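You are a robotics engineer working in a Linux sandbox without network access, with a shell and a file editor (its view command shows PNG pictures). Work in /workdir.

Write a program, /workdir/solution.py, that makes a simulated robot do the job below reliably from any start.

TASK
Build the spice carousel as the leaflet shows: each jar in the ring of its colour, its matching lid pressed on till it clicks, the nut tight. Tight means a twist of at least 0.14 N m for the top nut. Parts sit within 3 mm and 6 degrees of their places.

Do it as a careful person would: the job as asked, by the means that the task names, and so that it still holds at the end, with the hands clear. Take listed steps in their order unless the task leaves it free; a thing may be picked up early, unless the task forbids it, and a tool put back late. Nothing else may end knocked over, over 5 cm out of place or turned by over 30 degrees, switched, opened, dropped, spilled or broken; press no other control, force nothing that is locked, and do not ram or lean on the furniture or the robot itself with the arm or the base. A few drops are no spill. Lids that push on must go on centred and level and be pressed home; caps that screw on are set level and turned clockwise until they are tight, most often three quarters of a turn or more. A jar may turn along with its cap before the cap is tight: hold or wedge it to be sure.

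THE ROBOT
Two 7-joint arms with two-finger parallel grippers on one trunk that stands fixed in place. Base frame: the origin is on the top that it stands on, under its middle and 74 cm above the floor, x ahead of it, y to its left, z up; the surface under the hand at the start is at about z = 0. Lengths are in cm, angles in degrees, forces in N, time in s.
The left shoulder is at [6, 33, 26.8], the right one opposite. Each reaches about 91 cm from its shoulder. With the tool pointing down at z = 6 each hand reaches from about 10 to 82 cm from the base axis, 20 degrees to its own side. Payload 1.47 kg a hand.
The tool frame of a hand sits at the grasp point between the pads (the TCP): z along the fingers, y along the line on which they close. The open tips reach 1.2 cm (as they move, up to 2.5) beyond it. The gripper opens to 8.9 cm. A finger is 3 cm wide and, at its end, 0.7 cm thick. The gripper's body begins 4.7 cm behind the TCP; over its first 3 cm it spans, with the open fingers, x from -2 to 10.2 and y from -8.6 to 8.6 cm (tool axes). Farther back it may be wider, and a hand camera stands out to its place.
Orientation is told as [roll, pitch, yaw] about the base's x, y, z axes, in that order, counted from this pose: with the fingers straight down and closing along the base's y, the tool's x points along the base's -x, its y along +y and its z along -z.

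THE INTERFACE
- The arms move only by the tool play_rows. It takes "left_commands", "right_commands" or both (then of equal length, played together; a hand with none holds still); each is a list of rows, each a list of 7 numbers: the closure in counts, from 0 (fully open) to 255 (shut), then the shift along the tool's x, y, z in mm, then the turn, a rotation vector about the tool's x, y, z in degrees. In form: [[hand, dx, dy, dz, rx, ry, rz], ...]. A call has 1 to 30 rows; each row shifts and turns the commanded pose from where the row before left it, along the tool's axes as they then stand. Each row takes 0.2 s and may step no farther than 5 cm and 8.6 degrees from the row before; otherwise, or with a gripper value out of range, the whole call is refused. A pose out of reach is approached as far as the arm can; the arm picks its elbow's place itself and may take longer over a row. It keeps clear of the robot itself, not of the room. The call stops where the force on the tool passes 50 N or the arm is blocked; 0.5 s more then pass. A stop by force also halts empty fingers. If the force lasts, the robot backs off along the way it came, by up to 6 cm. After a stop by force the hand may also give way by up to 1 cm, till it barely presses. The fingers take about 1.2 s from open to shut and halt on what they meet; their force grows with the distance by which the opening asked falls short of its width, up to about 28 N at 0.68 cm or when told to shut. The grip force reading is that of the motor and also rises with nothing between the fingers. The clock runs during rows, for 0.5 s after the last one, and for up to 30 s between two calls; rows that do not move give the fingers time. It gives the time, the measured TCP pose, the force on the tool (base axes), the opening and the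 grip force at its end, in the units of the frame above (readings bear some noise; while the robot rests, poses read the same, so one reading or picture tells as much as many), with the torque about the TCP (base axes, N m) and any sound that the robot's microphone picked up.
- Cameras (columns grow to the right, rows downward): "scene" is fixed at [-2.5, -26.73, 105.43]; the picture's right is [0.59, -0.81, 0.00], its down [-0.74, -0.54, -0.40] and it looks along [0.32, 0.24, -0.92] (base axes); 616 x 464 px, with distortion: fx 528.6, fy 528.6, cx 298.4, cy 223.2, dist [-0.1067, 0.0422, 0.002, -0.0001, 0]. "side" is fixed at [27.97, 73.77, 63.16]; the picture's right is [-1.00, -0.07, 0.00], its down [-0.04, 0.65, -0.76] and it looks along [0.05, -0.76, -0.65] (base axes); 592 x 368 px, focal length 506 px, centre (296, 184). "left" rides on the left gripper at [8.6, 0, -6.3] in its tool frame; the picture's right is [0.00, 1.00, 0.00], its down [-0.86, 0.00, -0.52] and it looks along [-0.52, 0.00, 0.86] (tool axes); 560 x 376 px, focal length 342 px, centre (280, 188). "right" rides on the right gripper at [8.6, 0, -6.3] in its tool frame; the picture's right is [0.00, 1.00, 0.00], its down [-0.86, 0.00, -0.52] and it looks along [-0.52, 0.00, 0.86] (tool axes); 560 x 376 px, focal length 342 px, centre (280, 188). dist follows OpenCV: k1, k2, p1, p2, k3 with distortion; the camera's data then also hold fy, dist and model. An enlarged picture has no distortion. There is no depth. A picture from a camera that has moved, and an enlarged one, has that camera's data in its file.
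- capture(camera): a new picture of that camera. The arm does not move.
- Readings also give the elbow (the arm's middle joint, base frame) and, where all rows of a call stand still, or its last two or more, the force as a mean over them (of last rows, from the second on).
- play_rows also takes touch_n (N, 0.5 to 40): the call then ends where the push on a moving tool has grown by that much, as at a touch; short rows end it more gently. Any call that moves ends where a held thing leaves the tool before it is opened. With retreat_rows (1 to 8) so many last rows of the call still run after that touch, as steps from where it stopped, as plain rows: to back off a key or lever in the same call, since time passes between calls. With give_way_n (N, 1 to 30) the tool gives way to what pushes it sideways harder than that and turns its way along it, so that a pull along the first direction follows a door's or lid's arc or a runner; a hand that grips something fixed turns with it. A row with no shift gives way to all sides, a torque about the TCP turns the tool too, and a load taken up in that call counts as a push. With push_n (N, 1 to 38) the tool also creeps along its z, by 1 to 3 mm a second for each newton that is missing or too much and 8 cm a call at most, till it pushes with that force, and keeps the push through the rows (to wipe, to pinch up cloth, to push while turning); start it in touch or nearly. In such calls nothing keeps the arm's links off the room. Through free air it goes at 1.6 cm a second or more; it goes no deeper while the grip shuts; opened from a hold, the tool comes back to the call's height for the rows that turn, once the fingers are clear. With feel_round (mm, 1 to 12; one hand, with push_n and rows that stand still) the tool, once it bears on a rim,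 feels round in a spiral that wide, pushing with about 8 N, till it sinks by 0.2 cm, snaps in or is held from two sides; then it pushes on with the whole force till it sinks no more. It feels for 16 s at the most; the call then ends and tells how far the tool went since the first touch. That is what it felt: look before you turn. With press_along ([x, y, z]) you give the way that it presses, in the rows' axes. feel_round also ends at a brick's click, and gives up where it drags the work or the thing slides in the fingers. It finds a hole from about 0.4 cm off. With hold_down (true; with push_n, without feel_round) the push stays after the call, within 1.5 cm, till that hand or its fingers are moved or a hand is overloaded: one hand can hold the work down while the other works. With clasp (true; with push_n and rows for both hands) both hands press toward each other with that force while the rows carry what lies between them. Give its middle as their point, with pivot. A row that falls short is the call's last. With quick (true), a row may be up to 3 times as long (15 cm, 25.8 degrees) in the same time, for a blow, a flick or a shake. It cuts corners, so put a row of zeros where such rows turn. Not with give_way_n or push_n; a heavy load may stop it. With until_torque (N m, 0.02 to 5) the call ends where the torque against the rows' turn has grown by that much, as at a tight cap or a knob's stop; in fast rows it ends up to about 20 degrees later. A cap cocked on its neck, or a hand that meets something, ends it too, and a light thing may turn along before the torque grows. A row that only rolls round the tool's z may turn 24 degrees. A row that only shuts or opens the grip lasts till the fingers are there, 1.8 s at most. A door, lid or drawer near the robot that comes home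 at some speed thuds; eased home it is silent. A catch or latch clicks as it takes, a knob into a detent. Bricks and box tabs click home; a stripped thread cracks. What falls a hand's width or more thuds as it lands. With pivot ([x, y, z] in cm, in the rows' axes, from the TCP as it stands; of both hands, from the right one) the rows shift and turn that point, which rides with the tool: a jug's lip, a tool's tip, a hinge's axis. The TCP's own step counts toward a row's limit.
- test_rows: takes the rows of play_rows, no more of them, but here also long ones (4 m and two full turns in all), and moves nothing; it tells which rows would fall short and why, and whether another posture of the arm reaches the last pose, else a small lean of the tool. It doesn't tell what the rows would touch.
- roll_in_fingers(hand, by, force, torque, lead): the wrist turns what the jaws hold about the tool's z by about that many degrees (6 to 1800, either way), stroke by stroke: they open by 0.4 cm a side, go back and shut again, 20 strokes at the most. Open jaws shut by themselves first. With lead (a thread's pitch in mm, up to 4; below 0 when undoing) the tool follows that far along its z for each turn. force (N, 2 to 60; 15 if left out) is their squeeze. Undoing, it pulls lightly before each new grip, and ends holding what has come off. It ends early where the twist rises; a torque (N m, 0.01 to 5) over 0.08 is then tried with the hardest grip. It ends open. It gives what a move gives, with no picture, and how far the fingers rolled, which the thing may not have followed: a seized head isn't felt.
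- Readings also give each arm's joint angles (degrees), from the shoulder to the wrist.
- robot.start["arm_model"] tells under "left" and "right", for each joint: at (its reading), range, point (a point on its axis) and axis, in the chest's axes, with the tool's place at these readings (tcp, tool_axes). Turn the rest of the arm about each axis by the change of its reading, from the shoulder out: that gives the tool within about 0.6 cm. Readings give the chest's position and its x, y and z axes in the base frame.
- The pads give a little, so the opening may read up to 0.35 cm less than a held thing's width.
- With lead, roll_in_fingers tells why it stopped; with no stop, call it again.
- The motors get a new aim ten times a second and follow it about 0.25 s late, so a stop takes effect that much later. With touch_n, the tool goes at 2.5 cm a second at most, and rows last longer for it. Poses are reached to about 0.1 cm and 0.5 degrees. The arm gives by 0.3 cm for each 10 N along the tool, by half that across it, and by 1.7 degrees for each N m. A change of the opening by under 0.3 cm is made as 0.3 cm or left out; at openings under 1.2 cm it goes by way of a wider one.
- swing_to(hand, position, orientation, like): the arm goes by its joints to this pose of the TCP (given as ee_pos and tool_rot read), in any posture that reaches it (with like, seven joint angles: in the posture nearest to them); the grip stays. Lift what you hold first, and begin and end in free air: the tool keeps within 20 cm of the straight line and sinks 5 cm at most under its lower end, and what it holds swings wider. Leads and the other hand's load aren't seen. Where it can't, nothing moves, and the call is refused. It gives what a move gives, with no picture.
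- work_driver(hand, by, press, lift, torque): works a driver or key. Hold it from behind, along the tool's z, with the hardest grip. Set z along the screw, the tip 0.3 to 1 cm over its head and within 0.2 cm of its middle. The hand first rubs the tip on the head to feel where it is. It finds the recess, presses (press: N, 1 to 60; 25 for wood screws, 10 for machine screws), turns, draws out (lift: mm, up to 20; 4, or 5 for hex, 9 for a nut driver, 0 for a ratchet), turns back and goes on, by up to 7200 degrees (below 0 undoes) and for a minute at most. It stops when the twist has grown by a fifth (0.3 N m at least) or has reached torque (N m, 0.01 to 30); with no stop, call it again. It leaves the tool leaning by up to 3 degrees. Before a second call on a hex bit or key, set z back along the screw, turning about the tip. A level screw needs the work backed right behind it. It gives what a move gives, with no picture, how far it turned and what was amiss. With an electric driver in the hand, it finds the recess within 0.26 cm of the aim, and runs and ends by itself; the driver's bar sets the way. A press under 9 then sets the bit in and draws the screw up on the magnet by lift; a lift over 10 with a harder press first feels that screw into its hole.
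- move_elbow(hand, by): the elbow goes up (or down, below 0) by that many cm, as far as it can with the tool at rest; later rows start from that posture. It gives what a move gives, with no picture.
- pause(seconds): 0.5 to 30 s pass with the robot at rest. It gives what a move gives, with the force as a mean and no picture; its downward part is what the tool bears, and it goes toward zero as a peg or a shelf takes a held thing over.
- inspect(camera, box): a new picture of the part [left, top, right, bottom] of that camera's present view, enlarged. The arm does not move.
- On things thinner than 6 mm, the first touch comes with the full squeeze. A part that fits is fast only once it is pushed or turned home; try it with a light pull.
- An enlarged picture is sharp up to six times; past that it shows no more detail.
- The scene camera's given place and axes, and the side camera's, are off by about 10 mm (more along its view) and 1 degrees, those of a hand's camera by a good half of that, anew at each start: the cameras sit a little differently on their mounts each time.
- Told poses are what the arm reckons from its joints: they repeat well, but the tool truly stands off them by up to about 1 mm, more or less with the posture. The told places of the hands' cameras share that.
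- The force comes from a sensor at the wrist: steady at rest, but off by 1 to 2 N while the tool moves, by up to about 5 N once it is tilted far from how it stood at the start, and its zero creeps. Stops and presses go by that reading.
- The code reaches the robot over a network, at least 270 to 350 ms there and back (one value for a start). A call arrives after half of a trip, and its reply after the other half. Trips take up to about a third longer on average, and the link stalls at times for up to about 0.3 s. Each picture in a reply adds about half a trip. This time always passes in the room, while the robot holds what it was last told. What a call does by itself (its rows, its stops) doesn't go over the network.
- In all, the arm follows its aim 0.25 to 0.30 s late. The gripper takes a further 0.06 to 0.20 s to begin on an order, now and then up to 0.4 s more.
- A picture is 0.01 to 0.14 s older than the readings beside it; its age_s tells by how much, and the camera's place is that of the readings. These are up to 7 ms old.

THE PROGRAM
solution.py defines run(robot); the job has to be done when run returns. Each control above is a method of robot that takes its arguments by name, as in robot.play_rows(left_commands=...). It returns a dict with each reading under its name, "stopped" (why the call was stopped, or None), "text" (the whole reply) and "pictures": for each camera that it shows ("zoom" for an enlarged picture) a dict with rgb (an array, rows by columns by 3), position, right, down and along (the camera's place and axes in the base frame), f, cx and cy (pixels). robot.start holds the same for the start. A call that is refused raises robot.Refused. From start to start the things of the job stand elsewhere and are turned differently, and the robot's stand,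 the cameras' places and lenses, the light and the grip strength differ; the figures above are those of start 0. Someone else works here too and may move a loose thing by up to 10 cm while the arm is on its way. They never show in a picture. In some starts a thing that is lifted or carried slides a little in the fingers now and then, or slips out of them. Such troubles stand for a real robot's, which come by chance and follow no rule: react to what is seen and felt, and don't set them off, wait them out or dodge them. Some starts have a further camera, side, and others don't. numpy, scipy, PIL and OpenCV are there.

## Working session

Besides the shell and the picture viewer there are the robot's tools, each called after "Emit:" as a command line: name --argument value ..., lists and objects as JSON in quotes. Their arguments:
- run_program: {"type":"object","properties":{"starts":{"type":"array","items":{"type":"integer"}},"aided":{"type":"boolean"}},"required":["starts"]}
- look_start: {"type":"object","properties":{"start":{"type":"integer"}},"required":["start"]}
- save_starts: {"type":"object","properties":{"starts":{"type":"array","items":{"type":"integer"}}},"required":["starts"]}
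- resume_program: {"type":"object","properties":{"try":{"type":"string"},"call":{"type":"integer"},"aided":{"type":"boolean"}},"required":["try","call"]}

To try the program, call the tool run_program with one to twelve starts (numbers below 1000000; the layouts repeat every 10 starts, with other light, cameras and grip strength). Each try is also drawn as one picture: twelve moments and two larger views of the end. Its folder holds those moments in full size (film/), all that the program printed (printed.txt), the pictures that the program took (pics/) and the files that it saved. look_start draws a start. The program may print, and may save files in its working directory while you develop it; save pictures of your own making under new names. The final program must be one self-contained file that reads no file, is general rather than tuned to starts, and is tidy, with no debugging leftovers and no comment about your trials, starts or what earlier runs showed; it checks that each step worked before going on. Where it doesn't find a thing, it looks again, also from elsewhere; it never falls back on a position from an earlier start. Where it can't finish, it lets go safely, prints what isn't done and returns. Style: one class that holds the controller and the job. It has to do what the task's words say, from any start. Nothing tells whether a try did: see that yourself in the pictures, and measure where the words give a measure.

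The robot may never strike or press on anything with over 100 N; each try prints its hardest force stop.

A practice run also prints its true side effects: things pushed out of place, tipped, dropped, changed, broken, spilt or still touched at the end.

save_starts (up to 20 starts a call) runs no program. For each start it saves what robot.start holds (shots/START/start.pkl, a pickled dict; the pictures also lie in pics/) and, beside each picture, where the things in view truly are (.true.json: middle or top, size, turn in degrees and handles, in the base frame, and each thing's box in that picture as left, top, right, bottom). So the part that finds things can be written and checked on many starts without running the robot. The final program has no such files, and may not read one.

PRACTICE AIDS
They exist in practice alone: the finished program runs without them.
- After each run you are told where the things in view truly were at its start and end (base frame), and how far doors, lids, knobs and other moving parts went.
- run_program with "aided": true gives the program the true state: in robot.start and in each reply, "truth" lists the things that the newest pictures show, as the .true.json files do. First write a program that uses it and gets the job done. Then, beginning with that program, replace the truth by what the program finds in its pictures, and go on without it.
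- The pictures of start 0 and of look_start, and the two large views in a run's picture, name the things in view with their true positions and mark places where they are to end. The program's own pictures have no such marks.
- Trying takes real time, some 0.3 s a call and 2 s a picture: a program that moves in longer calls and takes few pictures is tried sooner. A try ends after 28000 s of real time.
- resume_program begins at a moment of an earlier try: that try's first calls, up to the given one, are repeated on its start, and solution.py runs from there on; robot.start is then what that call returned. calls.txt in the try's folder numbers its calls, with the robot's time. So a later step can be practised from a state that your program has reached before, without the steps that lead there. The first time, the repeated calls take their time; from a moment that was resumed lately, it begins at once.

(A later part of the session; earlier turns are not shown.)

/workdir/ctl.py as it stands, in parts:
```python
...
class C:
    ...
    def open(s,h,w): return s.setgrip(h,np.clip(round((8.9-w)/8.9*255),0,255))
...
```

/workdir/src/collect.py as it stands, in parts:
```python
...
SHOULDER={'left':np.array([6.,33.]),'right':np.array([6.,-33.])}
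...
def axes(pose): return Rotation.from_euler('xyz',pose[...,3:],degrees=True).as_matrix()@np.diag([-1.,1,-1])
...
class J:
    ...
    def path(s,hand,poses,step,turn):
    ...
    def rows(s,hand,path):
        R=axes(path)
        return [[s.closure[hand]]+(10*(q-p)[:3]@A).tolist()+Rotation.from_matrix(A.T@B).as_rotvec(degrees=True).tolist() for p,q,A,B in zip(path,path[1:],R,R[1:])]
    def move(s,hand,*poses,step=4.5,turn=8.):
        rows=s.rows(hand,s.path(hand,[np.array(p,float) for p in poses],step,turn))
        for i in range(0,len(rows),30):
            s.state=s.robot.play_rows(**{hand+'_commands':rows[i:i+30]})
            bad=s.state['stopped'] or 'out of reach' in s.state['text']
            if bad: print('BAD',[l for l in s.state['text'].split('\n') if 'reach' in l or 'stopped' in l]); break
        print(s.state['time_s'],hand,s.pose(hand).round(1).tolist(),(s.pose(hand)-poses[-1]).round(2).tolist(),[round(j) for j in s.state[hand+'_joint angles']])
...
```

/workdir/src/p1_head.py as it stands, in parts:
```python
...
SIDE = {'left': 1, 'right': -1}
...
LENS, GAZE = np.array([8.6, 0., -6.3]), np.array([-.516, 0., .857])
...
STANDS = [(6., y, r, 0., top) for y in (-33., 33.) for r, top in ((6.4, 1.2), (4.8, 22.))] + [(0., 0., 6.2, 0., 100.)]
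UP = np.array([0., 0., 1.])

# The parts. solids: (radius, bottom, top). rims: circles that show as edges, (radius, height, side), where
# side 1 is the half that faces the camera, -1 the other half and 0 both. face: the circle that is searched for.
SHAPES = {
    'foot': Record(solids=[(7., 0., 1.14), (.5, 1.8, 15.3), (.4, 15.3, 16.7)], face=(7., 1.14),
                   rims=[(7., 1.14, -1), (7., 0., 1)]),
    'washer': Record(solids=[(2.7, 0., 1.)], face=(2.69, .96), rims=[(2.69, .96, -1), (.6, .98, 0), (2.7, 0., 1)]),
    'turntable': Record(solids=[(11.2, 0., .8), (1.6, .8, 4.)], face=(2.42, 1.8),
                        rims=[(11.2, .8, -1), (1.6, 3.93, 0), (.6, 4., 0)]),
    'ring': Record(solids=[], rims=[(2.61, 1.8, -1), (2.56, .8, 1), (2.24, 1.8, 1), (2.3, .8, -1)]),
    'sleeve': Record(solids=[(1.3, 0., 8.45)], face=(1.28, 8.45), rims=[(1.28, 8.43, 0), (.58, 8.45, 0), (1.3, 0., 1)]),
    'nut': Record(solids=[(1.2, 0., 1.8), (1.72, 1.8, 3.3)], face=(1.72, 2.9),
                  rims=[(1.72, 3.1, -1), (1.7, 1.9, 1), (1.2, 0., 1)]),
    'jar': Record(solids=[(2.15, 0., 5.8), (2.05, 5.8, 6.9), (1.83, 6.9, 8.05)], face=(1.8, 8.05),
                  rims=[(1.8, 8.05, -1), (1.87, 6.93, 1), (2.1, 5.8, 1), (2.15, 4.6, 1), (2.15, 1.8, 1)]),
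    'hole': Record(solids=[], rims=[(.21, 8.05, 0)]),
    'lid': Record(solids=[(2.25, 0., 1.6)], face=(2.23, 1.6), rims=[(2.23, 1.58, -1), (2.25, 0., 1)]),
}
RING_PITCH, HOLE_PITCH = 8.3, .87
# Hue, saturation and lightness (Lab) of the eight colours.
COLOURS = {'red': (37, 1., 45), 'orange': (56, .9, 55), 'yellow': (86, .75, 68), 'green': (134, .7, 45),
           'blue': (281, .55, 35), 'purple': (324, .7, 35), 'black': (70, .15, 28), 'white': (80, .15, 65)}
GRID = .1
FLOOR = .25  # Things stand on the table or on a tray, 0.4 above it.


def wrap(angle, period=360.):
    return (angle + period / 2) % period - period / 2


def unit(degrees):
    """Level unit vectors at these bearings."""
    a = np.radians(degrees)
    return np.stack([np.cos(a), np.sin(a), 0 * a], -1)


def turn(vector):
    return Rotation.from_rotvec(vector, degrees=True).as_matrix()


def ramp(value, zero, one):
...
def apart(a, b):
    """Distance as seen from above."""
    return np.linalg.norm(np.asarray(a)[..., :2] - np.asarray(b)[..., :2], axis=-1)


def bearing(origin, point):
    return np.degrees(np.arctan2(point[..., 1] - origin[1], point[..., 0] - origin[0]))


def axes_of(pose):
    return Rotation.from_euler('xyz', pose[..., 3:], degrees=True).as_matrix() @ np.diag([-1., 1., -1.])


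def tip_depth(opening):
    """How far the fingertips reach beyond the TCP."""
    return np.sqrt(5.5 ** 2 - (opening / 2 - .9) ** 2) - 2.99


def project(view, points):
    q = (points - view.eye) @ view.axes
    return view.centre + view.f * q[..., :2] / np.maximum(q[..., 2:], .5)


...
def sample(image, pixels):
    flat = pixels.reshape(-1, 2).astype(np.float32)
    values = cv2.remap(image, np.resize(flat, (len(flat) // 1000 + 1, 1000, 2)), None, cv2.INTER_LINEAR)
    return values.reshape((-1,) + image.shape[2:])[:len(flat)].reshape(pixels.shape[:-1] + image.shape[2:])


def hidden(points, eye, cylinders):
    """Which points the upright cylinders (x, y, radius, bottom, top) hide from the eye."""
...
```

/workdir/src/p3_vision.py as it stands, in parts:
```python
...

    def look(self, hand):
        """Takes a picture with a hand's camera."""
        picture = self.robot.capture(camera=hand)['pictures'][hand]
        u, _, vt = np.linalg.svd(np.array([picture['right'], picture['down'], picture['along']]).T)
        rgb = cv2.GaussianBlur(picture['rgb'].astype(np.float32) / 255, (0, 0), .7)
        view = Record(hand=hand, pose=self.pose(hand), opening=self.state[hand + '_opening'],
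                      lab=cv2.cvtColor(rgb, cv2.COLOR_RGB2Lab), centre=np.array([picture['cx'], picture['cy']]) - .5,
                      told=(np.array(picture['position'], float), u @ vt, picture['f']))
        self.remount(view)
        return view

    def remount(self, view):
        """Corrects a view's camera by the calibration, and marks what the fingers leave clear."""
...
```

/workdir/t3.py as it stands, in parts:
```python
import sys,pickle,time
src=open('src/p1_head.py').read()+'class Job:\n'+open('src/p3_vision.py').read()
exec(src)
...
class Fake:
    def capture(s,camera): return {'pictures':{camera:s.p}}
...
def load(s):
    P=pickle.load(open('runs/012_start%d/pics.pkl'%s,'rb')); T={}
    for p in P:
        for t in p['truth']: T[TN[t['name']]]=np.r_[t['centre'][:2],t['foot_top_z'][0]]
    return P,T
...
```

```bash
cd /workdir && grep -h "stopped in row" runs/007_start0/printed.txt | head -2 | cut -c150-800; tail -25 runs/011_start0/solution.py; cut -c1-300 runs/011_start0/printed.txt | head -20; cat runs/012_start2/pics/004_right.json; head -5 runs/012_start2/calls.txt | cut -c1-200; sed -n 1,60p runs/006_start0/solution.py | tail -3; tail -32 runs/006_start0/solution.py
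```

```text
, -22, 62, -66] ["stopped in row 17 (right hand): the force on the tool changed by as much as was asked; the commanded pose now lies on the row's line, as far along as the tool got"]
3, 134, -1, 58, -48] ["stopped in row 8 (right hand): the force on the tool changed by as much as was asked; the commanded pose now lies on the row's line, as far along as the tool got"]
    def truth(c,*names):
        r=c.r.capture(camera='scene'); T=r['truth']; T=T['things'] if isinstance(T,dict) else T
        T={t['name']:t for t in T}
        for n in names: print('   TRUE',n,{k:v for k,v in T.get(n,{}).items() if k not in('name','box')})
        return T
def proj(p,X):
    d=np.array(X)-p['position']; z=d@p['along']
    return p['cx']+p['f']*(d@p['right'])/z,p['cy']+p['f']*(d@p['down'])/z,z
def dump(): pickle.dump(PICS,open('pics.pkl','wb'))

def tipz(w): return -9.09+np.sqrt(5.5**2-(w/2-0.9)**2)+6.1
def cad(yaw): return -np.array([np.cos(np.radians(yaw)),np.sin(np.radians(yaw)),0])
def run(robot):
    c=C(robot); h='left'; c.grip[h]=255
    def tr():
        T=c.truth(); print('   ',[(n,T[n]['centre'],T[n]['tilt']) for n in('red jar lid','cayenne jar','top nut') if n in T])
    for f in (12,16,20,24,28,32,36):
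        c.last=robot.play_rows(left_commands=[[255,0,0,0,0,0,0]]*5,push_n=f,hold_down=True); c.say(h,'press %d'%f); tr()
        if 'click' in c.last['text']: print(c.last.keys()); break
    c.shot('p',h)
    for k in range(3):
        c.last=robot.play_rows(left_commands=[[255,0,0,-1,0,0,0]]); c.say(h,'back')
    tr()
    c.open(h,5.3); c.last=robot.play_rows(left_commands=[[c.grip[h],0,0,-20,0,0,0]]*4); c.say(h,'up'); c.shot('after',h); c.zoom('z',h,[35.5,-18.8,11],4); tr()
    dump()
press 12 423.2 left [35.64, -18.93, 13.09] [-0.3, 0.2, 59.6] err [0.15, -0.18, -0.12] F [-0.8, -0.2, 10.9] T [0.14, 0.06, 0.0] op 4.48 27.3 J [75, 31, -19, 93, 11, 58, -67] []
    [('red jar lid', [35.5, -19.0, 11.3], 1), ('cayenne jar', [35.5, -18.9, 7.4], 2), ('top nut', [39.8, -11.7, 17.1], 0)]
press 16 425.6 left [35.71, -19.01, 13.05] [-0.4, 0.4, 59.6] err [0.22, -0.26, -0.16] F [-1.3, 0.9, 15.9] T [0.14, 0.12, 0.01] op 4.48 27.6 J [75, 31, -18, 93, 11, 58, -67] []
    [('red jar lid', [35.6, -19.1, 11.3], 1), ('cayenne jar', [35.6, -19.0, 7.4], 2), ('top nut', [39.8, -11.7, 17.1], 0)]
press 20 427.9 left [35.72, -19.09, 13.02] [-0.7, 0.5, 59.6] err [0.23, -0.34, -0.19] F [0.0, 0.9, 19.4] T [0.05, 0.09, 0.0] op 4.48 28.1 J [75, 31, -18, 93, 11, 57, -67] []
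    [('red jar lid', [35.6, -19.2, 11.2], 1), ('cayenne jar', [35.7, -19.0, 7.4], 2), ('top nut', [39.8, -11.7, 17.1], 0)]
press 24 430.3 left [35.82, -19.11, 12.9] [-0.6, 0.8, 59.8] err [0.33, -0.36, -0.31] F [-0.6, 2.6, 24.0] T [0.17, 0.24, 0.06] op 4.48 27.6 J [75, 31, -18, 93, 12, 57, -67] ['heard: snap']
    [('red jar lid', [35.7, -19.2, 11.2], 2), ('cayenne jar', [35.8, -19.1, 7.4], 2), ('top nut', [39.8, -11.7, 17.1], 0)]
press 28 432.7 left [35.88, -19.18, 12.94] [-0.8, 1.0, 59.8] err [0.39, -0.43, -0.27] F [-0.5, 2.5, 27.5] T [0.16, 0.25, 0.06] op 4.48 28.0 J [75, 31, -18, 93, 12, 57, -67] []
    [('red jar lid', [35.8, -19.3, 11.2], 2), ('cayenne jar', [35.8, -19.2, 7.4], 2), ('top nut', [39.8, -11.7, 17.1], 0)]
press 32 435.1 left [35.97, -19.29, 12.84] [-1.2, 1.1, 59.8] err [0.48, -0.54, -0.37] F [-0.4, 2.3, 30.9] T [0.15, 0.16, 0.05] op 4.48 27.6 J [75, 31, -18, 93, 12, 56, -67] []
    [('red jar lid', [35.9, -19.4, 11.2], 2), ('cayenne jar', [35.9, -19.2, 7.4], 2), ('top nut', [39.8, -11.8, 17.1], 0)]
press 36 437.5 left [36.02, -19.37, 12.34] [-1.3, 1.2, 59.8] err [0.53, -0.62, -0.87] F [0.0, 2.1, 32.7] T [0.12, 0.19, 0.02] op 4.45 27.3 J [75, 32, -18, 94, 12, 55, -68] []
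    [('red jar lid', [35.9, -19.5, 11.2], 2), ('cayenne jar', [36.0, -19.3, 7.4], 2), ('top nut', [39.8, -11.8, 17.1], 0)]
back 439.6 left [36.01, -19.4, 11.72] [-1.3, 1.2, 59.9] err [0.52, -0.65, -1.49] F [0.3, 1.2, 30.1] T [0.1, 0.2, 0.04] op 4.45 26.9 J [74, 32, -17, 94, 12, 54, -67] []
back 440.7 left [36.0, -19.39, 11.72] [-1.4, 1.2, 59.9] err [0.51, -0.64, -1.49] F [0.5, 0.5, 29.3] T [0.1, 0.19, 0.02] op 4.45 27.1 J [74, 32, -17, 94, 12, 54, -67] []
back 441.8 left [35.98, -19.38, 11.72] [-1.4, 1.1, 59.9] err [0.49, -0.63, -1.49] F [1.1, -0.1, 26.7] T [0.06, 0.15, -0.01] op 4.45 27.0 J [74, 32, -17, 94, 11, 54, -67] []
    [('red jar lid', [35.9, -19.4, 11.2], 2), ('cayenne jar', [36.0, -19.3, 7.4], 2), ('top nut', [39.8, -11.7, 17.1], 0)]
grip 444.2 left [35.97, -19.37, 11.68] [-1.3, 1.1, 59.8] err [0.48, -0.62, -1.53] F [0.3, -0.3, -0.2] T [0.05, 0.05, 0.0] op 5.32 0.0 J [74, 32, -17, 94, 11, 54, -67] []
up 445.8 left [35.51, -18.61, 17.44] [0.1, 0.2, 59.9] err [0.02, 0.14, 4.23] F [0.5, 0.1, -0.2] T [-0.02, 0.08, 0.0] op 5.32 0.1 J [74, 27, -17, 90, 9, 64, -65] []
{"position": [27.48, -14.26, 43.31], "right": [0.0888, 0.9961, -0.0028], "down": [0.9774, -0.0866, 0.1928], "along": [0.1918, -0.0198, -0.9812], "f": 341.7, "cx": 280.0, "cy": 188.0, "age_s": 0.098}1 1.6 s play_rows
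2 2.0 s capture
3 3.6 s play_rows
4 4.0 s capture
5 7.2 s play_rows
            p=dict(position=P+R@[8.6,0,-6.3],right=R@[0,1,0],down=R@[-.857,0,-.516],along=R@[-.516,0,.857],f=341.7,cx=280,cy=188)
        else:
            if cam not in c.r.start.get('pictures',{}): p=c.r.capture(camera=cam)['pictures'][cam]
        r=c.r.capture(camera='scene'); T=r['truth']; T=T['things'] if isinstance(T,dict) else T
        T={t['name']:t for t in T}
        for n in names: print('   TRUE',n,{k:v for k,v in T.get(n,{}).items() if k not in('name','box')})
        return T
def proj(p,X):
    d=np.array(X)-p['position']; z=d@p['along']
    return p['cx']+p['f']*(d@p['right'])/z,p['cy']+p['f']*(d@p['down'])/z,z
def dump(): pickle.dump(PICS,open('pics.pkl','wb'))

def tipz(w): return -9.09+np.sqrt(5.5**2-(w/2-0.9)**2)+6.1
def cad(yaw): return -np.array([np.cos(np.radians(yaw)),np.sin(np.radians(yaw)),0])
def run(robot):
    c=C(robot); h='right'
    c.go('left',[35,40,30],[0,0,20])
    W=np.array([41.36,-38.01,0]); yaw=-90; tl=-33; d=1.0; Q=np.array([39.75,-11.82,0])
    P=W+d*cad(yaw)
    c.open(h,4.6)
    c.go(h,P+[0,0,25],[0,tl,yaw]); c.go(h,P+[0,0,9]); c.go(h,P+[0,0,4.4],step=1,wait=1); c.shot('pre',h)
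    c.setgrip(h,255); c.shot('held0',h)
    c.go(h,P+[0,0,10],step=1); c.shot('held1',h); c.truth('spice turntable'); c.zoom('s3','side',W+[0,0,9],13)
    c.go(h,P+[0,0,24],step=2); yaw=-30; P=Q+d*cad(yaw)
    c.go(h,P+[0,0,24],[0,tl,yaw],step=2,ang=4); c.go(h,P+[0,0,4+17.3],wait=2); c.shot('over',h); c.truth('spice turntable'); c.zoom('s4','side',Q+[0,0,17],13)
    c.go(h,P+[0,0,4+12],step=.3,touch_n=4); c.truth('spice turntable','carousel foot')
    if not c.last['stopped']:
        c.go(h,P+[0,0,4+2.4],step=.5,touch_n=5); c.shot('down',h); c.truth('spice turntable','carousel foot'); c.zoom('s5','side',Q+[-3,0,9],11)
        c.open(h,4.5); c.go(h,c.pose(h)[0]+3*cad(yaw)+[0,0,2.5]); c.go(h,c.pose(h)[0]+[0,0,15]); c.truth('spice turntable','carousel foot')
    c.go(h,[30,-35,24],[0,0,-150])
    S=np.array([16.85,-37.07,0])
    for yaw in (-140,-200,-250):
      for tl in (0,-15,-33):
        print(yaw,tl,c.test(h,[(S+[5,0,18],[0,tl,yaw]),(S+[0,0,15],[0,tl,yaw]),(S+[0,0,8],[0,tl,yaw])])['text'])
    dump()
```

```bash
cd /workdir && python3 - <<'E'
import pickle,numpy as np
s=pickle.load(open('shots/0/start.pkl','rb')); m=s['arm_model']['right']
print(m.keys() if isinstance(m,dict) else m)
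for k,v in m.items(): print(k,v)
E
python3 - <<'E'
src=open('/workdir/src/collect.py').read().split('def run(robot):')[0]
src+='''
import re
def run(robot):
    j=J(robot); h='right'
    j.move('left',(20,55,30,0,0,60)); j.move(h,(34,-33,22.5,0,0,-170))
    for az,z in ((0,8),(60,3)):
      for r in (9,12,15,18,21):
        line='az%d z%d r%d:'%(az,z,r)
        for tilt in (0,-20,-33):
            line+=' | '
            for rel in (-60,-100,-140,-180,-220,-260):
                g=np.r_[SHOULDER[h]+r*np.array([np.cos(np.radians(az)),np.sin(np.radians(az))]),z,0,tilt,az+rel]
                hov=g.copy(); hov[:3]-=axes(g)[:,2]*(22.5-z)/np.cos(np.radians(tilt))
                t=robot.test_rows(right_commands=j.rows(h,j.path(h,[hov,g],10,25)))['text']
                bad='fall short' in t
                line+='x' if bad else 'o'
                if bad and rel==-180: open('log.txt','a').write('%s %d %s\\n'%(line,tilt,t[:400]))
        print(line)
'''
open('/workdir/solution.py','w').write(src)
E
```

```text
dict_keys(['at', 'range', 'point', 'axis', 'slides', 'tcp', 'tool_axes'])
at [82.86, -22.8, -50.91, 122.56, -18.32, 73.17, -140.27]
range [[-175.0, 175.0], [-116.0, 118.0], [-175.0, 175.0], [-3.0, 181.0], [-175.0, 175.0], [-95.0, 178.0], [-175.0, 175.0]]
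point [[6.0, -33.0, 0.0], [6.0, -33.0, 0.0], [4.59, -44.27, 27.01], [9.01, -41.75, 28.3], [37.42, -21.3, 25.4], [37.42, -21.3, 25.4], [43.25, -16.45, 15.69]]
axis [[0.0, 0.0, 1.0], [-0.9922, 0.1243, 0.0], [-0.0482, -0.3846, 0.9218], [-0.5367, 0.7883, 0.3008], [0.7359, 0.6117, -0.2902], [-0.6392, 0.769, 0.0], [-0.0006, -0.0004, -1.0]]
slides [False, False, False, False, False, False, False]
tcp [43.25, -16.46, 0.71]
tool_axes [[-1.0, -0.0001, 0.0006], [-0.0001, 1.0, -0.0004], [-0.0006, -0.0004, -1.0]]
```

Emit:
run_program --starts '[0]'

```text
start 0: the program ran to its end; ended at 71 s after 182 calls; force stops 0; side effects: none; picture: runs/013_start0/film.png
truly, at the start (base frame, cm): carousel foot middle [39.9, -11.7, 8.4], turned -7.0 degrees; thrust washer middle [24.8, -33.3, 0.9], turned 152.0 degrees; spice turntable middle [41.4, -38.0, 2.4], turned -90.0 degrees; bamboo sleeve middle [16.9, -37.0, 4.2], turned 164.0 degrees; cayenne jar middle [42.0, 15.4, 4.4], turned 90.0 degrees; mace jar middle [33.8, 14.7, 4.4], turned -90.0 degrees; turmeric jar middle [49.5, 5.5, 4.4], turned -97.0 degrees; thyme jar middle [9.4, 23.6, 4.0], turned -93.0 degrees; poppy jar middle [34.8, 7.9, 4.4], turned 1.0 degrees; sumac jar middle [49.9, 11.7, 4.4], turned 83.0 degrees; nigella jar middle [13.3, 4.9, 4.0], turned -7.0 degrees; sesame jar middle [33.8, 0.4, 4.0], turned 113.0 degrees; top nut middle [25.4, -45.5, 2.2], turned -90.0 degrees; red jar lid middle [33.8, 22.3, 1.2], turned -90.0 degrees; orange jar lid middle [49.0, 29.9, 1.2], turned -90.0 degrees; yellow jar lid middle [41.4, 22.3, 1.2], turned -90.0 degrees
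truly, at the end (base frame, cm): carousel foot middle [39.9, -11.7, 8.4], turned -7.0 degrees; thrust washer middle [24.8, -33.3, 0.9], turned 152.0 degrees; spice turntable middle [41.4, -38.0, 2.4], turned -90.0 degrees; bamboo sleeve middle [16.9, -37.0, 4.2], turned 164.0 degrees; cayenne jar middle [42.0, 15.4, 4.4], turned 90.0 degrees; mace jar middle [33.8, 14.7, 4.4], turned -90.0 degrees; turmeric jar middle [49.5, 5.5, 4.4], turned -97.0 degrees; thyme jar middle [9.4, 23.6, 4.0], turned -93.0 degrees; poppy jar middle [34.8, 7.9, 4.4], turned 1.0 degrees; sumac jar middle [49.9, 11.7, 4.4], turned 83.0 degrees; nigella jar middle [13.3, 4.9, 4.0], turned -7.0 degrees; sesame jar middle [33.8, 0.4, 4.0], turned 113.0 degrees; top nut middle [25.4, -45.5, 2.2], turned -90.0 degrees; red jar lid middle [33.8, 22.3, 1.2], turned -90.0 degrees; orange jar lid middle [49.0, 29.9, 1.2], turned -90.0 degrees; yellow jar lid middle [41.4, 22.3, 1.2], turned -90.0 degrees
2.8 left [19.8, 55.0, 30.0, -0.1, 0.2, 60.1] [-0.15, 0.01, -0.04, -0.1, 0.2, 0.1] [22, -74, -40, 137, -40, 107, -126]
8.1 right [34.0, -33.0, 22.5, 0.1, -0.1, -170.1] [-0.04, 0.01, -0.02, 0.1, -0.1, -0.1] [26, -42, -21, 150, -15, 70, 5]
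az0 z8 r9: | xxxxxx | xxxoxx | xxxoxx
az0 z8 r12: | xxxxxx | xxxoxx | xxxoxx
az0 z8 r15: | oxxxxx | xooooo | xooooo
az0 z8 r18: | oooooo | xooooo | oooooo
az0 z8 r21: | oooooo | oooooo | oooooo
az60 z3 r9: | xxxxxx | xxxoxx | xxxoxx
az60 z3 r12: | xxxxxx | xxooox | xxooox
az60 z3 r15: | xxxxxx | xoooox | xxoooo
az60 z3 r18: | ooooox | xooooo | xxoooo
az60 z3 r21: | oooooo | oooooo | oxoooo
```

```bash
cd /workdir && python3 - <<'E'
p='src/p1_head.py'; s=open(p).read()
a=s.index("SHAPES = {"); b=s.index("RING_PITCH, HOLE_PITCH")
s=s[:a]+'''SHAPES = {
    'foot': Record(solids=[(7., 0., 1.14), (.5, 1.8, 15.3), (.4, 15.3, 16.7)], face=(7., 1.14),
                   rims=[(7., 1.14, -1), (7., .29, 1)]),
    'washer': Record(solids=[(2.7, 0., 1.)], face=(2.66, .96), rims=[(2.63, .96, -1), (.56, .88, 0), (2.7, .12, 1)]),
    'turntable': Record(solids=[(11.2, 0., .8), (1.6, .8, 4.)], face=(2.42, 1.8),
                        rims=[(11.16, .72, -1), (1.57, 3.87, 0), (.54, 3.92, 0)]),
    'ring': Record(solids=[], rims=[(2.61, 1.8, -1), (2.56, .8, 1), (2.24, 1.8, 1), (2.3, .8, -1)]),
    'sleeve': Record(solids=[(1.3, 0., 8.45)], face=(1.28, 8.35), rims=[(1.28, 8.3, 0), (.54, 8.3, 0), (1.3, 0., 1)]),
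    'nut': Record(solids=[(1.2, 0., 1.8), (1.72, 1.8, 3.3)], face=(1.72, 2.9),
                  rims=[(1.72, 3.1, -1), (1.7, 1.9, 1), (1.2, 0., 1)]),
    'jar': Record(solids=[(2.15, 0., 6.1), (2.05, 6.1, 6.9), (1.86, 6.9, 8.05)], face=(1.84, 8.),
                  rims=[(1.86, 7.94, -1), (1.91, 6.93, 1), (2.15, 6.14, 1), (2.15, 5., 1), (2.15, 2.26, 1)]),
    'hole': Record(solids=[], rims=[(.18, 8.05, 0)]),
    'lid': Record(solids=[(2.25, 0., 1.6)], face=(2.23, 1.55), rims=[(2.22, 1.49, -1), (2.19, 0., 1)]),
}
# How they are held: width between the pads, opening round it, height of the TCP over the underside, depth down the
# fingers at which the thing's axis crosses them, tilts of the tool and top speed (cm a row). The long rod has to
# pass beside the gripper, so the washer and the turntable are held aslant.
GRIPS = {
    'washer': Record(width=5.35, opening=6.4, height=2.77, lead=.9, tilts=(-34,), step=3.),
    'turntable': Record(width=3.15, opening=4.6, height=4.05, lead=1.84, tilts=(-33,), step=1.6),
    'sleeve': Record(width=2.55, opening=4., height=8.2, lead=1.17, tilts=(0, -20, -33), step=3.),
    'nut': Record(width=3.5, opening=5., height=4., lead=1.2, tilts=(0, -20, -33), step=3.),
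    'jar': Record(width=4.23, opening=5.4, height=7.8, lead=1.2, tilts=(0, -20, -33), step=3.),
    'lid': Record(width=4.48, opening=5.8, height=2.6, lead=.9, tilts=(0, -20, -33), step=3.),
}
# Where they go, as heights of the underside: for a last look, where it meets its guide, where it comes to rest, and home.
SEATS = {
    'foot': Record(home=0.),
    'washer': Record(peek=18., entry=16.7, rest=1.8, home=1.8),
    'turntable': Record(peek=18., entry=16.7, rest=2.8, home=2.8),
    'sleeve': Record(peek=18., entry=16.7, rest=6.8, home=6.8),
    'nut': Record(peek=18., entry=16.7, rest=16.15, home=15.36),
    'jar': Record(peek=6.6, entry=4.6, rest=3.6, home=3.6),
    'lid': Record(peek=15.4, entry=11.65, rest=10.8, home=10.6),
}
'''+s[b:]
s=s.replace("UP = np.array([0., 0., 1.])\n","""UP = np.array([0., 0., 1.])
CRUISE = 22.5
PARK = {'left': np.array([20., 55., 30., 0., 0., 60.]), 'right': np.array([30., -55., 30., 0., 0., -120.])}
""")
s=s.replace('''def project(view, points):''','''def gripper_points(opening):
    """Points all over the gripper, in the tool's axes."""
    half, tip = opening / 2, tip_depth(opening)
    boxes = [((-1.5, half, tip - 4), (1.5, half + .7, tip)), ((-.8, half, tip - 4.4), (.8, half + 1.4, tip - .5)),
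             ((-1.3, half, tip - 6), (1.3, half + 3, tip - 4.4)), ((-1.3, half, -7.5), (1.3, half + 4.7, -4.2)),
             ((-2, 0, -9), (2, 5.3, -4.7)), ((-3.4, 0, -15), (3.4, 5.3, -9)), ((-5.3, 0, -12), (-2.5, 2.5, -8.3)),
             ((7.6, 0, -9.4), (11.2, 1.6, -5.7)), ((3.5, 0, -12), (8, 1.2, -8.5))]
    points = [p for low, high in boxes for p in product(*(np.linspace(a, b, int((b - a) / 1.6) + 2) for a, b in zip(low, high)))]
    return np.vstack([points, np.multiply(points, [1, -1, 1])])


def backed(pose, height):
    """A pose drawn back along the fingers till the TCP is at a height."""
    along = axes_of(pose)[:, 2]
    return pose + np.r_[along * (height - pose[2]) / along[2], 0, 0, 0]


def grasp_pose(kind, pos, tilt, yaw):
    """The pose that holds a thing standing at pos."""
    grip, sin, cos = GRIPS[kind], abs(np.sin(np.radians(tilt))), np.cos(np.radians(tilt))
    height = max(grip.height, tip_depth(grip.width) * cos + 1.5 * sin + .1)
    return np.r_[pos + height * UP - grip.lead * sin * unit(yaw), 0, tilt, yaw]


def viewpoint(target, distance, yaw, tilt):
    """The pose whose camera looks at a place on the table."""
    pose = np.array([*target[:2], 0., 0., tilt, yaw])
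    return pose - np.r_[axes_of(pose) @ (LENS + distance * GAZE), 0, 0, 0]


def project(view, points):''')
open(p,'w').write(s)

p='src/p3_vision.py'; s=open(p).read()
s=s.replace('''    def look(self, hand):
        """Takes a picture with a hand's camera."""
        picture = self.robot.capture(camera=hand)['pictures'][hand]''','''    def look(self):
        """Takes a picture with the working hand's camera."""
        picture = self.call('capture', camera=self.hand)['pictures'][self.hand]''')
s=s.replace("view = Record(hand=hand, pose=self.pose(hand), opening=self.state[hand + '_opening'],","view = Record(hand=self.hand, pose=self.pose(), opening=self.reading('opening'),")
open(p,'w').write(s)
E
cat > cov.py <<'E'
import sys
exec(open('src/p1_head.py').read()+'class Job:\n'+open('src/p3_vision.py').read())
j=Job(); j.mount={h:np.zeros(7) for h in SIDE}; j.things={}
def view(v,hand):
    pose=viewpoint(*v); A=axes_of(pose)
    w=Record(hand=hand,pose=pose,opening=8.88,lab=np.zeros((376,560,3)),centre=np.array([280,188.]),told=(pose[:3]+A@LENS,A@np.array([[0,1,0],[-.857,0,-.516],GAZE]).T,342)); j.remount(w); return w
L=[((32,28),46,15,20),((27,7),46,70,20),((17,14),44,150,15),((31,24),46,215,20),((37,14),32,160,0),((36,28),46,110,20)]
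R=[((36,-15),44,-5,20),((28,-32),46,-90,20),((22,-38),40,-180,10),((32,-30),44,-260,15),((38,-38),30,-170,0),((37,-12),34,-90,5)]
V=[view(v,'left') for v in L]+[view(v,'right') for v in R]
for w in V: print(w.pose.round(1), (w.pose[5]-bearing(SHOULDER[w.hand],w.pose)).round(), apart(w.pose[:3]-25*axes_of(w.pose)[:,2],SHOULDER[w.hand]).round())
for z in (1.6,8.4):
  print('z',z)
  for x in range(54,0,-4):
    line='%3d '%x
    for y in range(50,-56,-3):
        P=np.array([x,y,z])+2.2*unit(np.arange(0,360,45))
        line+=' %d'%sum(((sample(w.clear,project(w,P))>.9)&~hidden(P,w.eye,STANDS)).mean()>.8 for w in V)
    print(line)
E
python3 cov.py
```

```text
[29.2 27.3 36.3  0.  20.  15. ] 29.0 32.0
[26.   4.3 36.3  0.  20.  70. ] 125.0 31.0
[ 21.8  11.3  34.    0.   15.  150. ] 204.0 21.0
[ 33.4  25.7  36.3   0.   20.  215. ] 230.0 24.0
[ 44.4  11.3  21.1   0.    0.  160. ] 189.0 44.0
[ 37.   25.3  36.3   0.   20.  110. ] 124.0 28.0
[ 33.5 -14.8  34.3   0.   20.   -5. ] -39.0 40.0
[ 28.  -29.1  36.3   0.   20.  -90. ] -100.0 22.0
[  29.   -38.    29.6    0.    10.  -180. ] -168.0 19.0
[  33.   -35.4   34.     0.    15.  -260. ] -255.0 26.0
[  44.8  -36.8   19.4    0.     0.  -170. ] -164.0 39.0
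[ 37.   -5.1  23.5   0.    5.  -90. ] -132.0 40.0
z 1.6
 54  0 0 0 1 2 2 2 2 4 4 2 2 2 1 1 1 2 2 2 3 3 4 2 2 2 3 3 2 2 1 1 1 0 0 0 0
 50  0 1 1 1 2 2 3 4 4 4 4 3 3 2 1 1 3 3 5 3 3 4 3 3 2 3 3 2 3 2 2 2 2 1 1 0
 46  0 0 1 2 3 3 4 5 6 5 4 4 3 3 2 2 4 4 5 4 3 4 4 4 5 5 5 4 4 2 2 2 2 1 1 1
 42  0 1 3 3 4 4 5 5 6 6 6 6 5 5 3 4 5 5 5 4 3 5 5 6 5 5 5 4 4 3 3 3 2 2 1 1
 38  2 2 3 3 4 4 4 5 6 6 6 7 7 6 6 4 5 5 6 5 4 5 6 6 6 6 6 6 6 4 4 5 5 3 2 2
 34  2 2 3 4 4 4 4 5 5 6 6 7 7 7 6 4 5 5 6 5 4 6 6 6 6 6 6 6 6 5 5 5 5 3 2 2
 30  3 3 4 4 4 4 5 5 6 6 6 6 7 7 7 6 5 6 5 5 4 6 5 5 5 5 5 6 6 5 5 5 5 4 2 2
 26  3 4 3 3 3 4 5 5 6 6 6 6 7 7 7 6 5 5 5 6 5 6 5 4 4 4 4 5 6 5 5 5 4 4 2 2
 22  2 3 3 3 3 4 4 6 6 6 6 6 7 7 6 6 7 5 5 6 6 6 4 4 4 4 4 4 5 5 5 5 4 4 2 2
 18  2 3 3 3 2 2 3 4 4 5 6 6 6 6 5 6 7 5 4 5 6 5 4 4 3 4 4 4 5 5 5 5 4 4 4 1
 14  2 2 2 1 1 1 1 3 3 5 5 6 5 5 4 4 3 3 2 4 3 3 3 1 1 1 2 4 4 3 4 3 2 2 1 0
 10  2 2 1 1 1 0 0 0 1 2 3 4 4 5 3 2 2 2 2 2 1 2 2 1 1 1 2 0 0 0 2 2 2 2 1 0
  6  1 2 0 0 0 0 0 0 1 1 3 4 3 2 2 2 0 0 0 2 1 2 1 1 1 1 0 0 0 0 2 2 2 2 0 0
  2  0 1 0 0 0 0 0 0 1 2 2 2 2 2 2 0 0 0 0 0 1 2 1 1 1 1 0 0 0 0 1 1 1 1 0 0
z 8.4
 54  0 0 0 0 0 1 1 1 1 2 2 2 1 1 1 0 0 1 0 2 2 1 2 2 1 2 2 2 2 1 1 1 0 0 0 0
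 50  0 0 0 0 0 1 2 3 3 4 3 3 3 2 1 1 1 2 2 3 2 1 2 2 2 2 2 2 2 2 2 2 1 0 0 0
 46  0 0 0 1 1 2 3 3 4 4 3 3 3 2 2 2 3 4 2 3 3 2 3 2 2 3 3 3 2 2 2 2 1 1 0 0
 42  0 0 0 2 3 3 3 3 4 4 5 3 3 4 2 1 4 3 2 3 3 3 4 3 3 5 3 3 3 2 2 2 1 0 0 0
 38  0 1 2 3 3 3 3 4 4 5 6 6 5 6 4 4 5 4 3 3 4 4 5 5 5 5 3 3 4 4 4 5 3 2 1 1
 34  1 2 2 3 3 3 4 4 4 5 6 6 6 6 5 3 4 4 3 3 3 4 4 5 5 5 4 4 5 5 5 4 3 2 1 1
 30  1 1 2 3 4 4 4 4 5 6 6 6 6 7 5 4 5 3 3 3 3 4 4 5 5 5 4 4 5 5 5 4 4 2 1 1
 26  2 2 3 3 3 3 3 4 5 6 6 6 6 7 6 5 5 5 4 3 3 2 4 4 4 4 4 4 5 5 4 3 3 3 1 1
 22  2 2 2 3 3 3 2 2 2 5 5 5 5 7 6 6 4 5 4 4 4 2 4 3 3 3 4 4 4 4 3 3 3 3 0 0
 18  1 2 2 2 1 1 1 2 3 4 4 4 5 5 3 3 2 2 2 2 1 1 1 2 2 2 3 3 4 4 3 3 3 2 0 0
 14  1 2 2 1 1 1 1 1 2 2 3 3 3 3 2 2 2 2 2 2 1 0 1 1 1 1 1 2 3 2 2 2 2 1 0 0
 10  0 1 2 1 0 0 0 0 1 2 3 2 2 2 2 2 2 2 2 1 1 0 1 1 1 1 1 0 0 0 2 2 1 0 0 0
  6  0 0 0 0 0 0 0 0 1 1 1 2 2 2 2 1 0 0 0 1 1 0 1 1 1 1 0 0 0 0 1 1 1 0 0 0
  2  0 0 0 0 0 0 0 0 1 1 2 2 2 2 1 0 0 0 0 0 0 0 1 1 1 1 0 0 0 0 0 0 0 0 0 0
```

```bash
cd /workdir && python3 - <<'E'
s=open('cov.py').read()
a=s.index('L=['); b=s.index('V=[')
s=s[:a]+'''L=[((32,28),46,15,20),((27,7),46,70,20),((14,8),46,120,10),((16,18),44,170,10),((31,24),46,215,20),((37,14),34,160,0),((38,28),46,110,20)]
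R=[((36,-15),44,-5,20),((28,-32),46,-90,20),((18,-14),46,-130,10),((21,-36),42,-180,10),((32,-30),44,-260,15),((38,-38),33,-170,0),((37,-12),34,-90,5)]
'''+s[b:]
open('cov.py','w').write(s)
E
python3 cov.py
```

```text
[29.2 27.3 36.3  0.  20.  15. ] 29.0 32.0
[26.   4.3 36.3  0.  20.  70. ] 125.0 31.0
[1.86e+01 1.00e-01 3.52e+01 0.00e+00 1.00e+01 1.20e+02] 189.0 31.0
[ 24.3  16.5  33.4   0.   10.  170. ] 212.0 21.0
[ 33.4  25.7  36.3   0.   20.  215. ] 230.0 24.0
[ 45.4  10.9  22.8   0.    0.  160. ] 189.0 45.0
[ 39.   25.3  36.3   0.   20.  110. ] 123.0 30.0
[ 33.5 -14.8  34.3   0.   20.   -5. ] -39.0 40.0
[ 28.  -29.1  36.3   0.   20.  -90. ] -100.0 22.0
[  23.9   -7.    35.2    0.    10.  -130. ] -185.0 27.0
[  28.7  -36.    31.5    0.    10.  -180. ] -172.0 19.0
[  33.   -35.4   34.     0.    15.  -260. ] -255.0 26.0
[  46.3  -36.5   22.     0.     0.  -170. ] -165.0 40.0
[ 37.   -5.1  23.5   0.    5.  -90. ] -132.0 40.0
z 1.6
 54  0 0 0 1 1 2 2 3 4 4 3 2 2 1 1 1 2 2 2 3 3 4 2 2 2 3 3 2 2 1 1 1 0 1 1 0
 50  0 1 1 1 2 2 4 4 4 4 4 3 3 3 2 1 3 3 5 3 3 4 4 4 3 3 4 3 3 2 2 2 2 1 1 1
 46  0 0 2 2 3 4 4 4 5 5 4 4 4 4 3 3 4 5 5 4 3 5 5 6 6 6 6 5 4 2 2 2 2 1 1 1
 42  1 1 3 3 4 4 4 5 6 6 6 7 6 6 5 5 6 5 5 4 4 6 6 7 6 6 6 5 5 4 4 3 2 2 1 1
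 38  2 2 3 4 4 4 3 5 6 6 6 7 7 7 7 5 6 6 6 6 5 7 8 7 7 7 7 7 7 5 5 5 5 3 3 2
 34  2 2 3 4 4 4 4 5 6 7 7 8 8 8 6 6 6 6 7 6 6 7 8 7 7 7 7 7 6 5 5 5 5 4 2 2
 30  3 3 4 4 4 4 5 5 6 6 7 7 8 8 8 7 8 8 8 7 7 7 7 6 6 6 6 6 6 5 5 5 5 4 2 2
 26  3 4 4 4 4 4 5 6 6 6 7 7 8 8 8 8 8 7 7 9 7 7 6 5 5 5 5 5 6 5 5 5 4 4 2 2
 22  2 4 4 4 4 5 5 6 6 7 7 7 8 8 9 8 9 7 7 9 8 6 5 5 5 5 5 6 5 5 5 5 4 4 2 2
 18  3 4 4 3 3 4 4 5 5 6 7 7 7 8 7 8 9 8 6 8 8 7 5 5 5 5 5 6 6 5 5 5 4 4 4 2
 14  2 2 2 1 2 3 3 5 5 6 6 7 7 7 6 6 4 4 5 5 5 5 3 2 2 3 3 5 5 5 6 4 3 3 2 0
 10  2 2 1 1 1 0 0 0 2 4 4 7 7 7 4 4 4 4 4 4 3 4 3 2 2 3 3 0 0 0 3 3 3 2 1 0
  6  1 2 0 0 0 0 0 0 2 3 4 6 4 4 4 3 0 0 0 3 3 4 3 3 2 3 0 0 0 0 2 2 2 2 0 0
  2  0 1 0 0 0 0 0 0 2 2 3 3 4 4 3 0 0 0 0 0 2 4 3 3 2 3 1 0 0 0 1 1 1 1 0 0
z 8.4
 54  0 0 0 0 0 1 1 1 1 3 3 2 1 1 1 0 0 1 0 2 2 1 2 2 1 2 2 2 2 1 1 1 0 0 0 0
 50  0 0 0 0 0 2 2 3 4 4 3 3 3 2 2 1 1 2 2 3 2 1 2 2 2 3 3 3 2 2 2 2 1 1 0 0
 46  0 0 0 1 2 2 3 4 4 4 3 3 3 2 2 2 3 4 2 3 3 3 4 2 3 3 3 3 2 2 2 2 1 1 1 0
 42  1 1 1 2 3 3 3 3 3 3 5 3 3 4 3 2 4 3 3 3 4 4 5 4 5 6 3 3 3 2 2 2 2 0 0 0
 38  0 1 2 3 3 3 3 3 4 5 6 6 6 7 5 5 6 4 4 4 5 5 7 6 7 6 4 5 5 5 4 5 3 2 1 1
 34  1 2 2 3 4 4 4 4 4 6 7 7 6 6 6 4 5 4 5 4 4 5 6 6 6 6 5 4 5 5 5 4 4 2 1 1
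 30  1 1 2 3 4 4 4 4 5 6 6 7 7 8 6 5 6 6 6 4 4 6 6 6 6 5 4 4 5 5 5 4 4 2 1 1
 26  2 2 3 4 4 4 4 4 6 6 6 6 7 8 7 6 7 7 6 6 4 4 5 5 5 4 4 4 5 5 5 4 4 4 1 1
 22  2 2 3 4 3 3 3 3 3 5 5 7 7 8 7 8 6 7 6 6 4 4 5 5 5 5 5 4 4 4 3 3 3 3 1 1
 18  1 2 3 2 1 1 1 3 3 4 5 5 6 7 5 4 4 4 4 4 3 1 2 3 3 4 4 4 4 4 3 3 3 2 0 0
 14  1 2 2 1 1 1 2 3 3 3 4 4 5 4 4 4 4 4 4 4 2 2 2 2 2 2 3 3 4 3 2 2 2 1 0 0
 10  0 1 2 1 0 0 0 0 2 4 3 2 4 4 4 3 3 3 3 3 2 2 3 2 2 2 3 0 0 0 2 2 1 0 0 0
  6  0 0 0 0 0 0 0 0 2 2 2 3 3 4 3 3 0 0 0 2 2 2 3 2 2 2 0 0 0 0 1 1 1 0 0 0
  2  0 0 0 0 0 0 0 0 2 2 3 3 3 3 2 0 0 0 0 0 1 1 3 3 2 2 1 0 0 0 0 1 1 0 0 0
```

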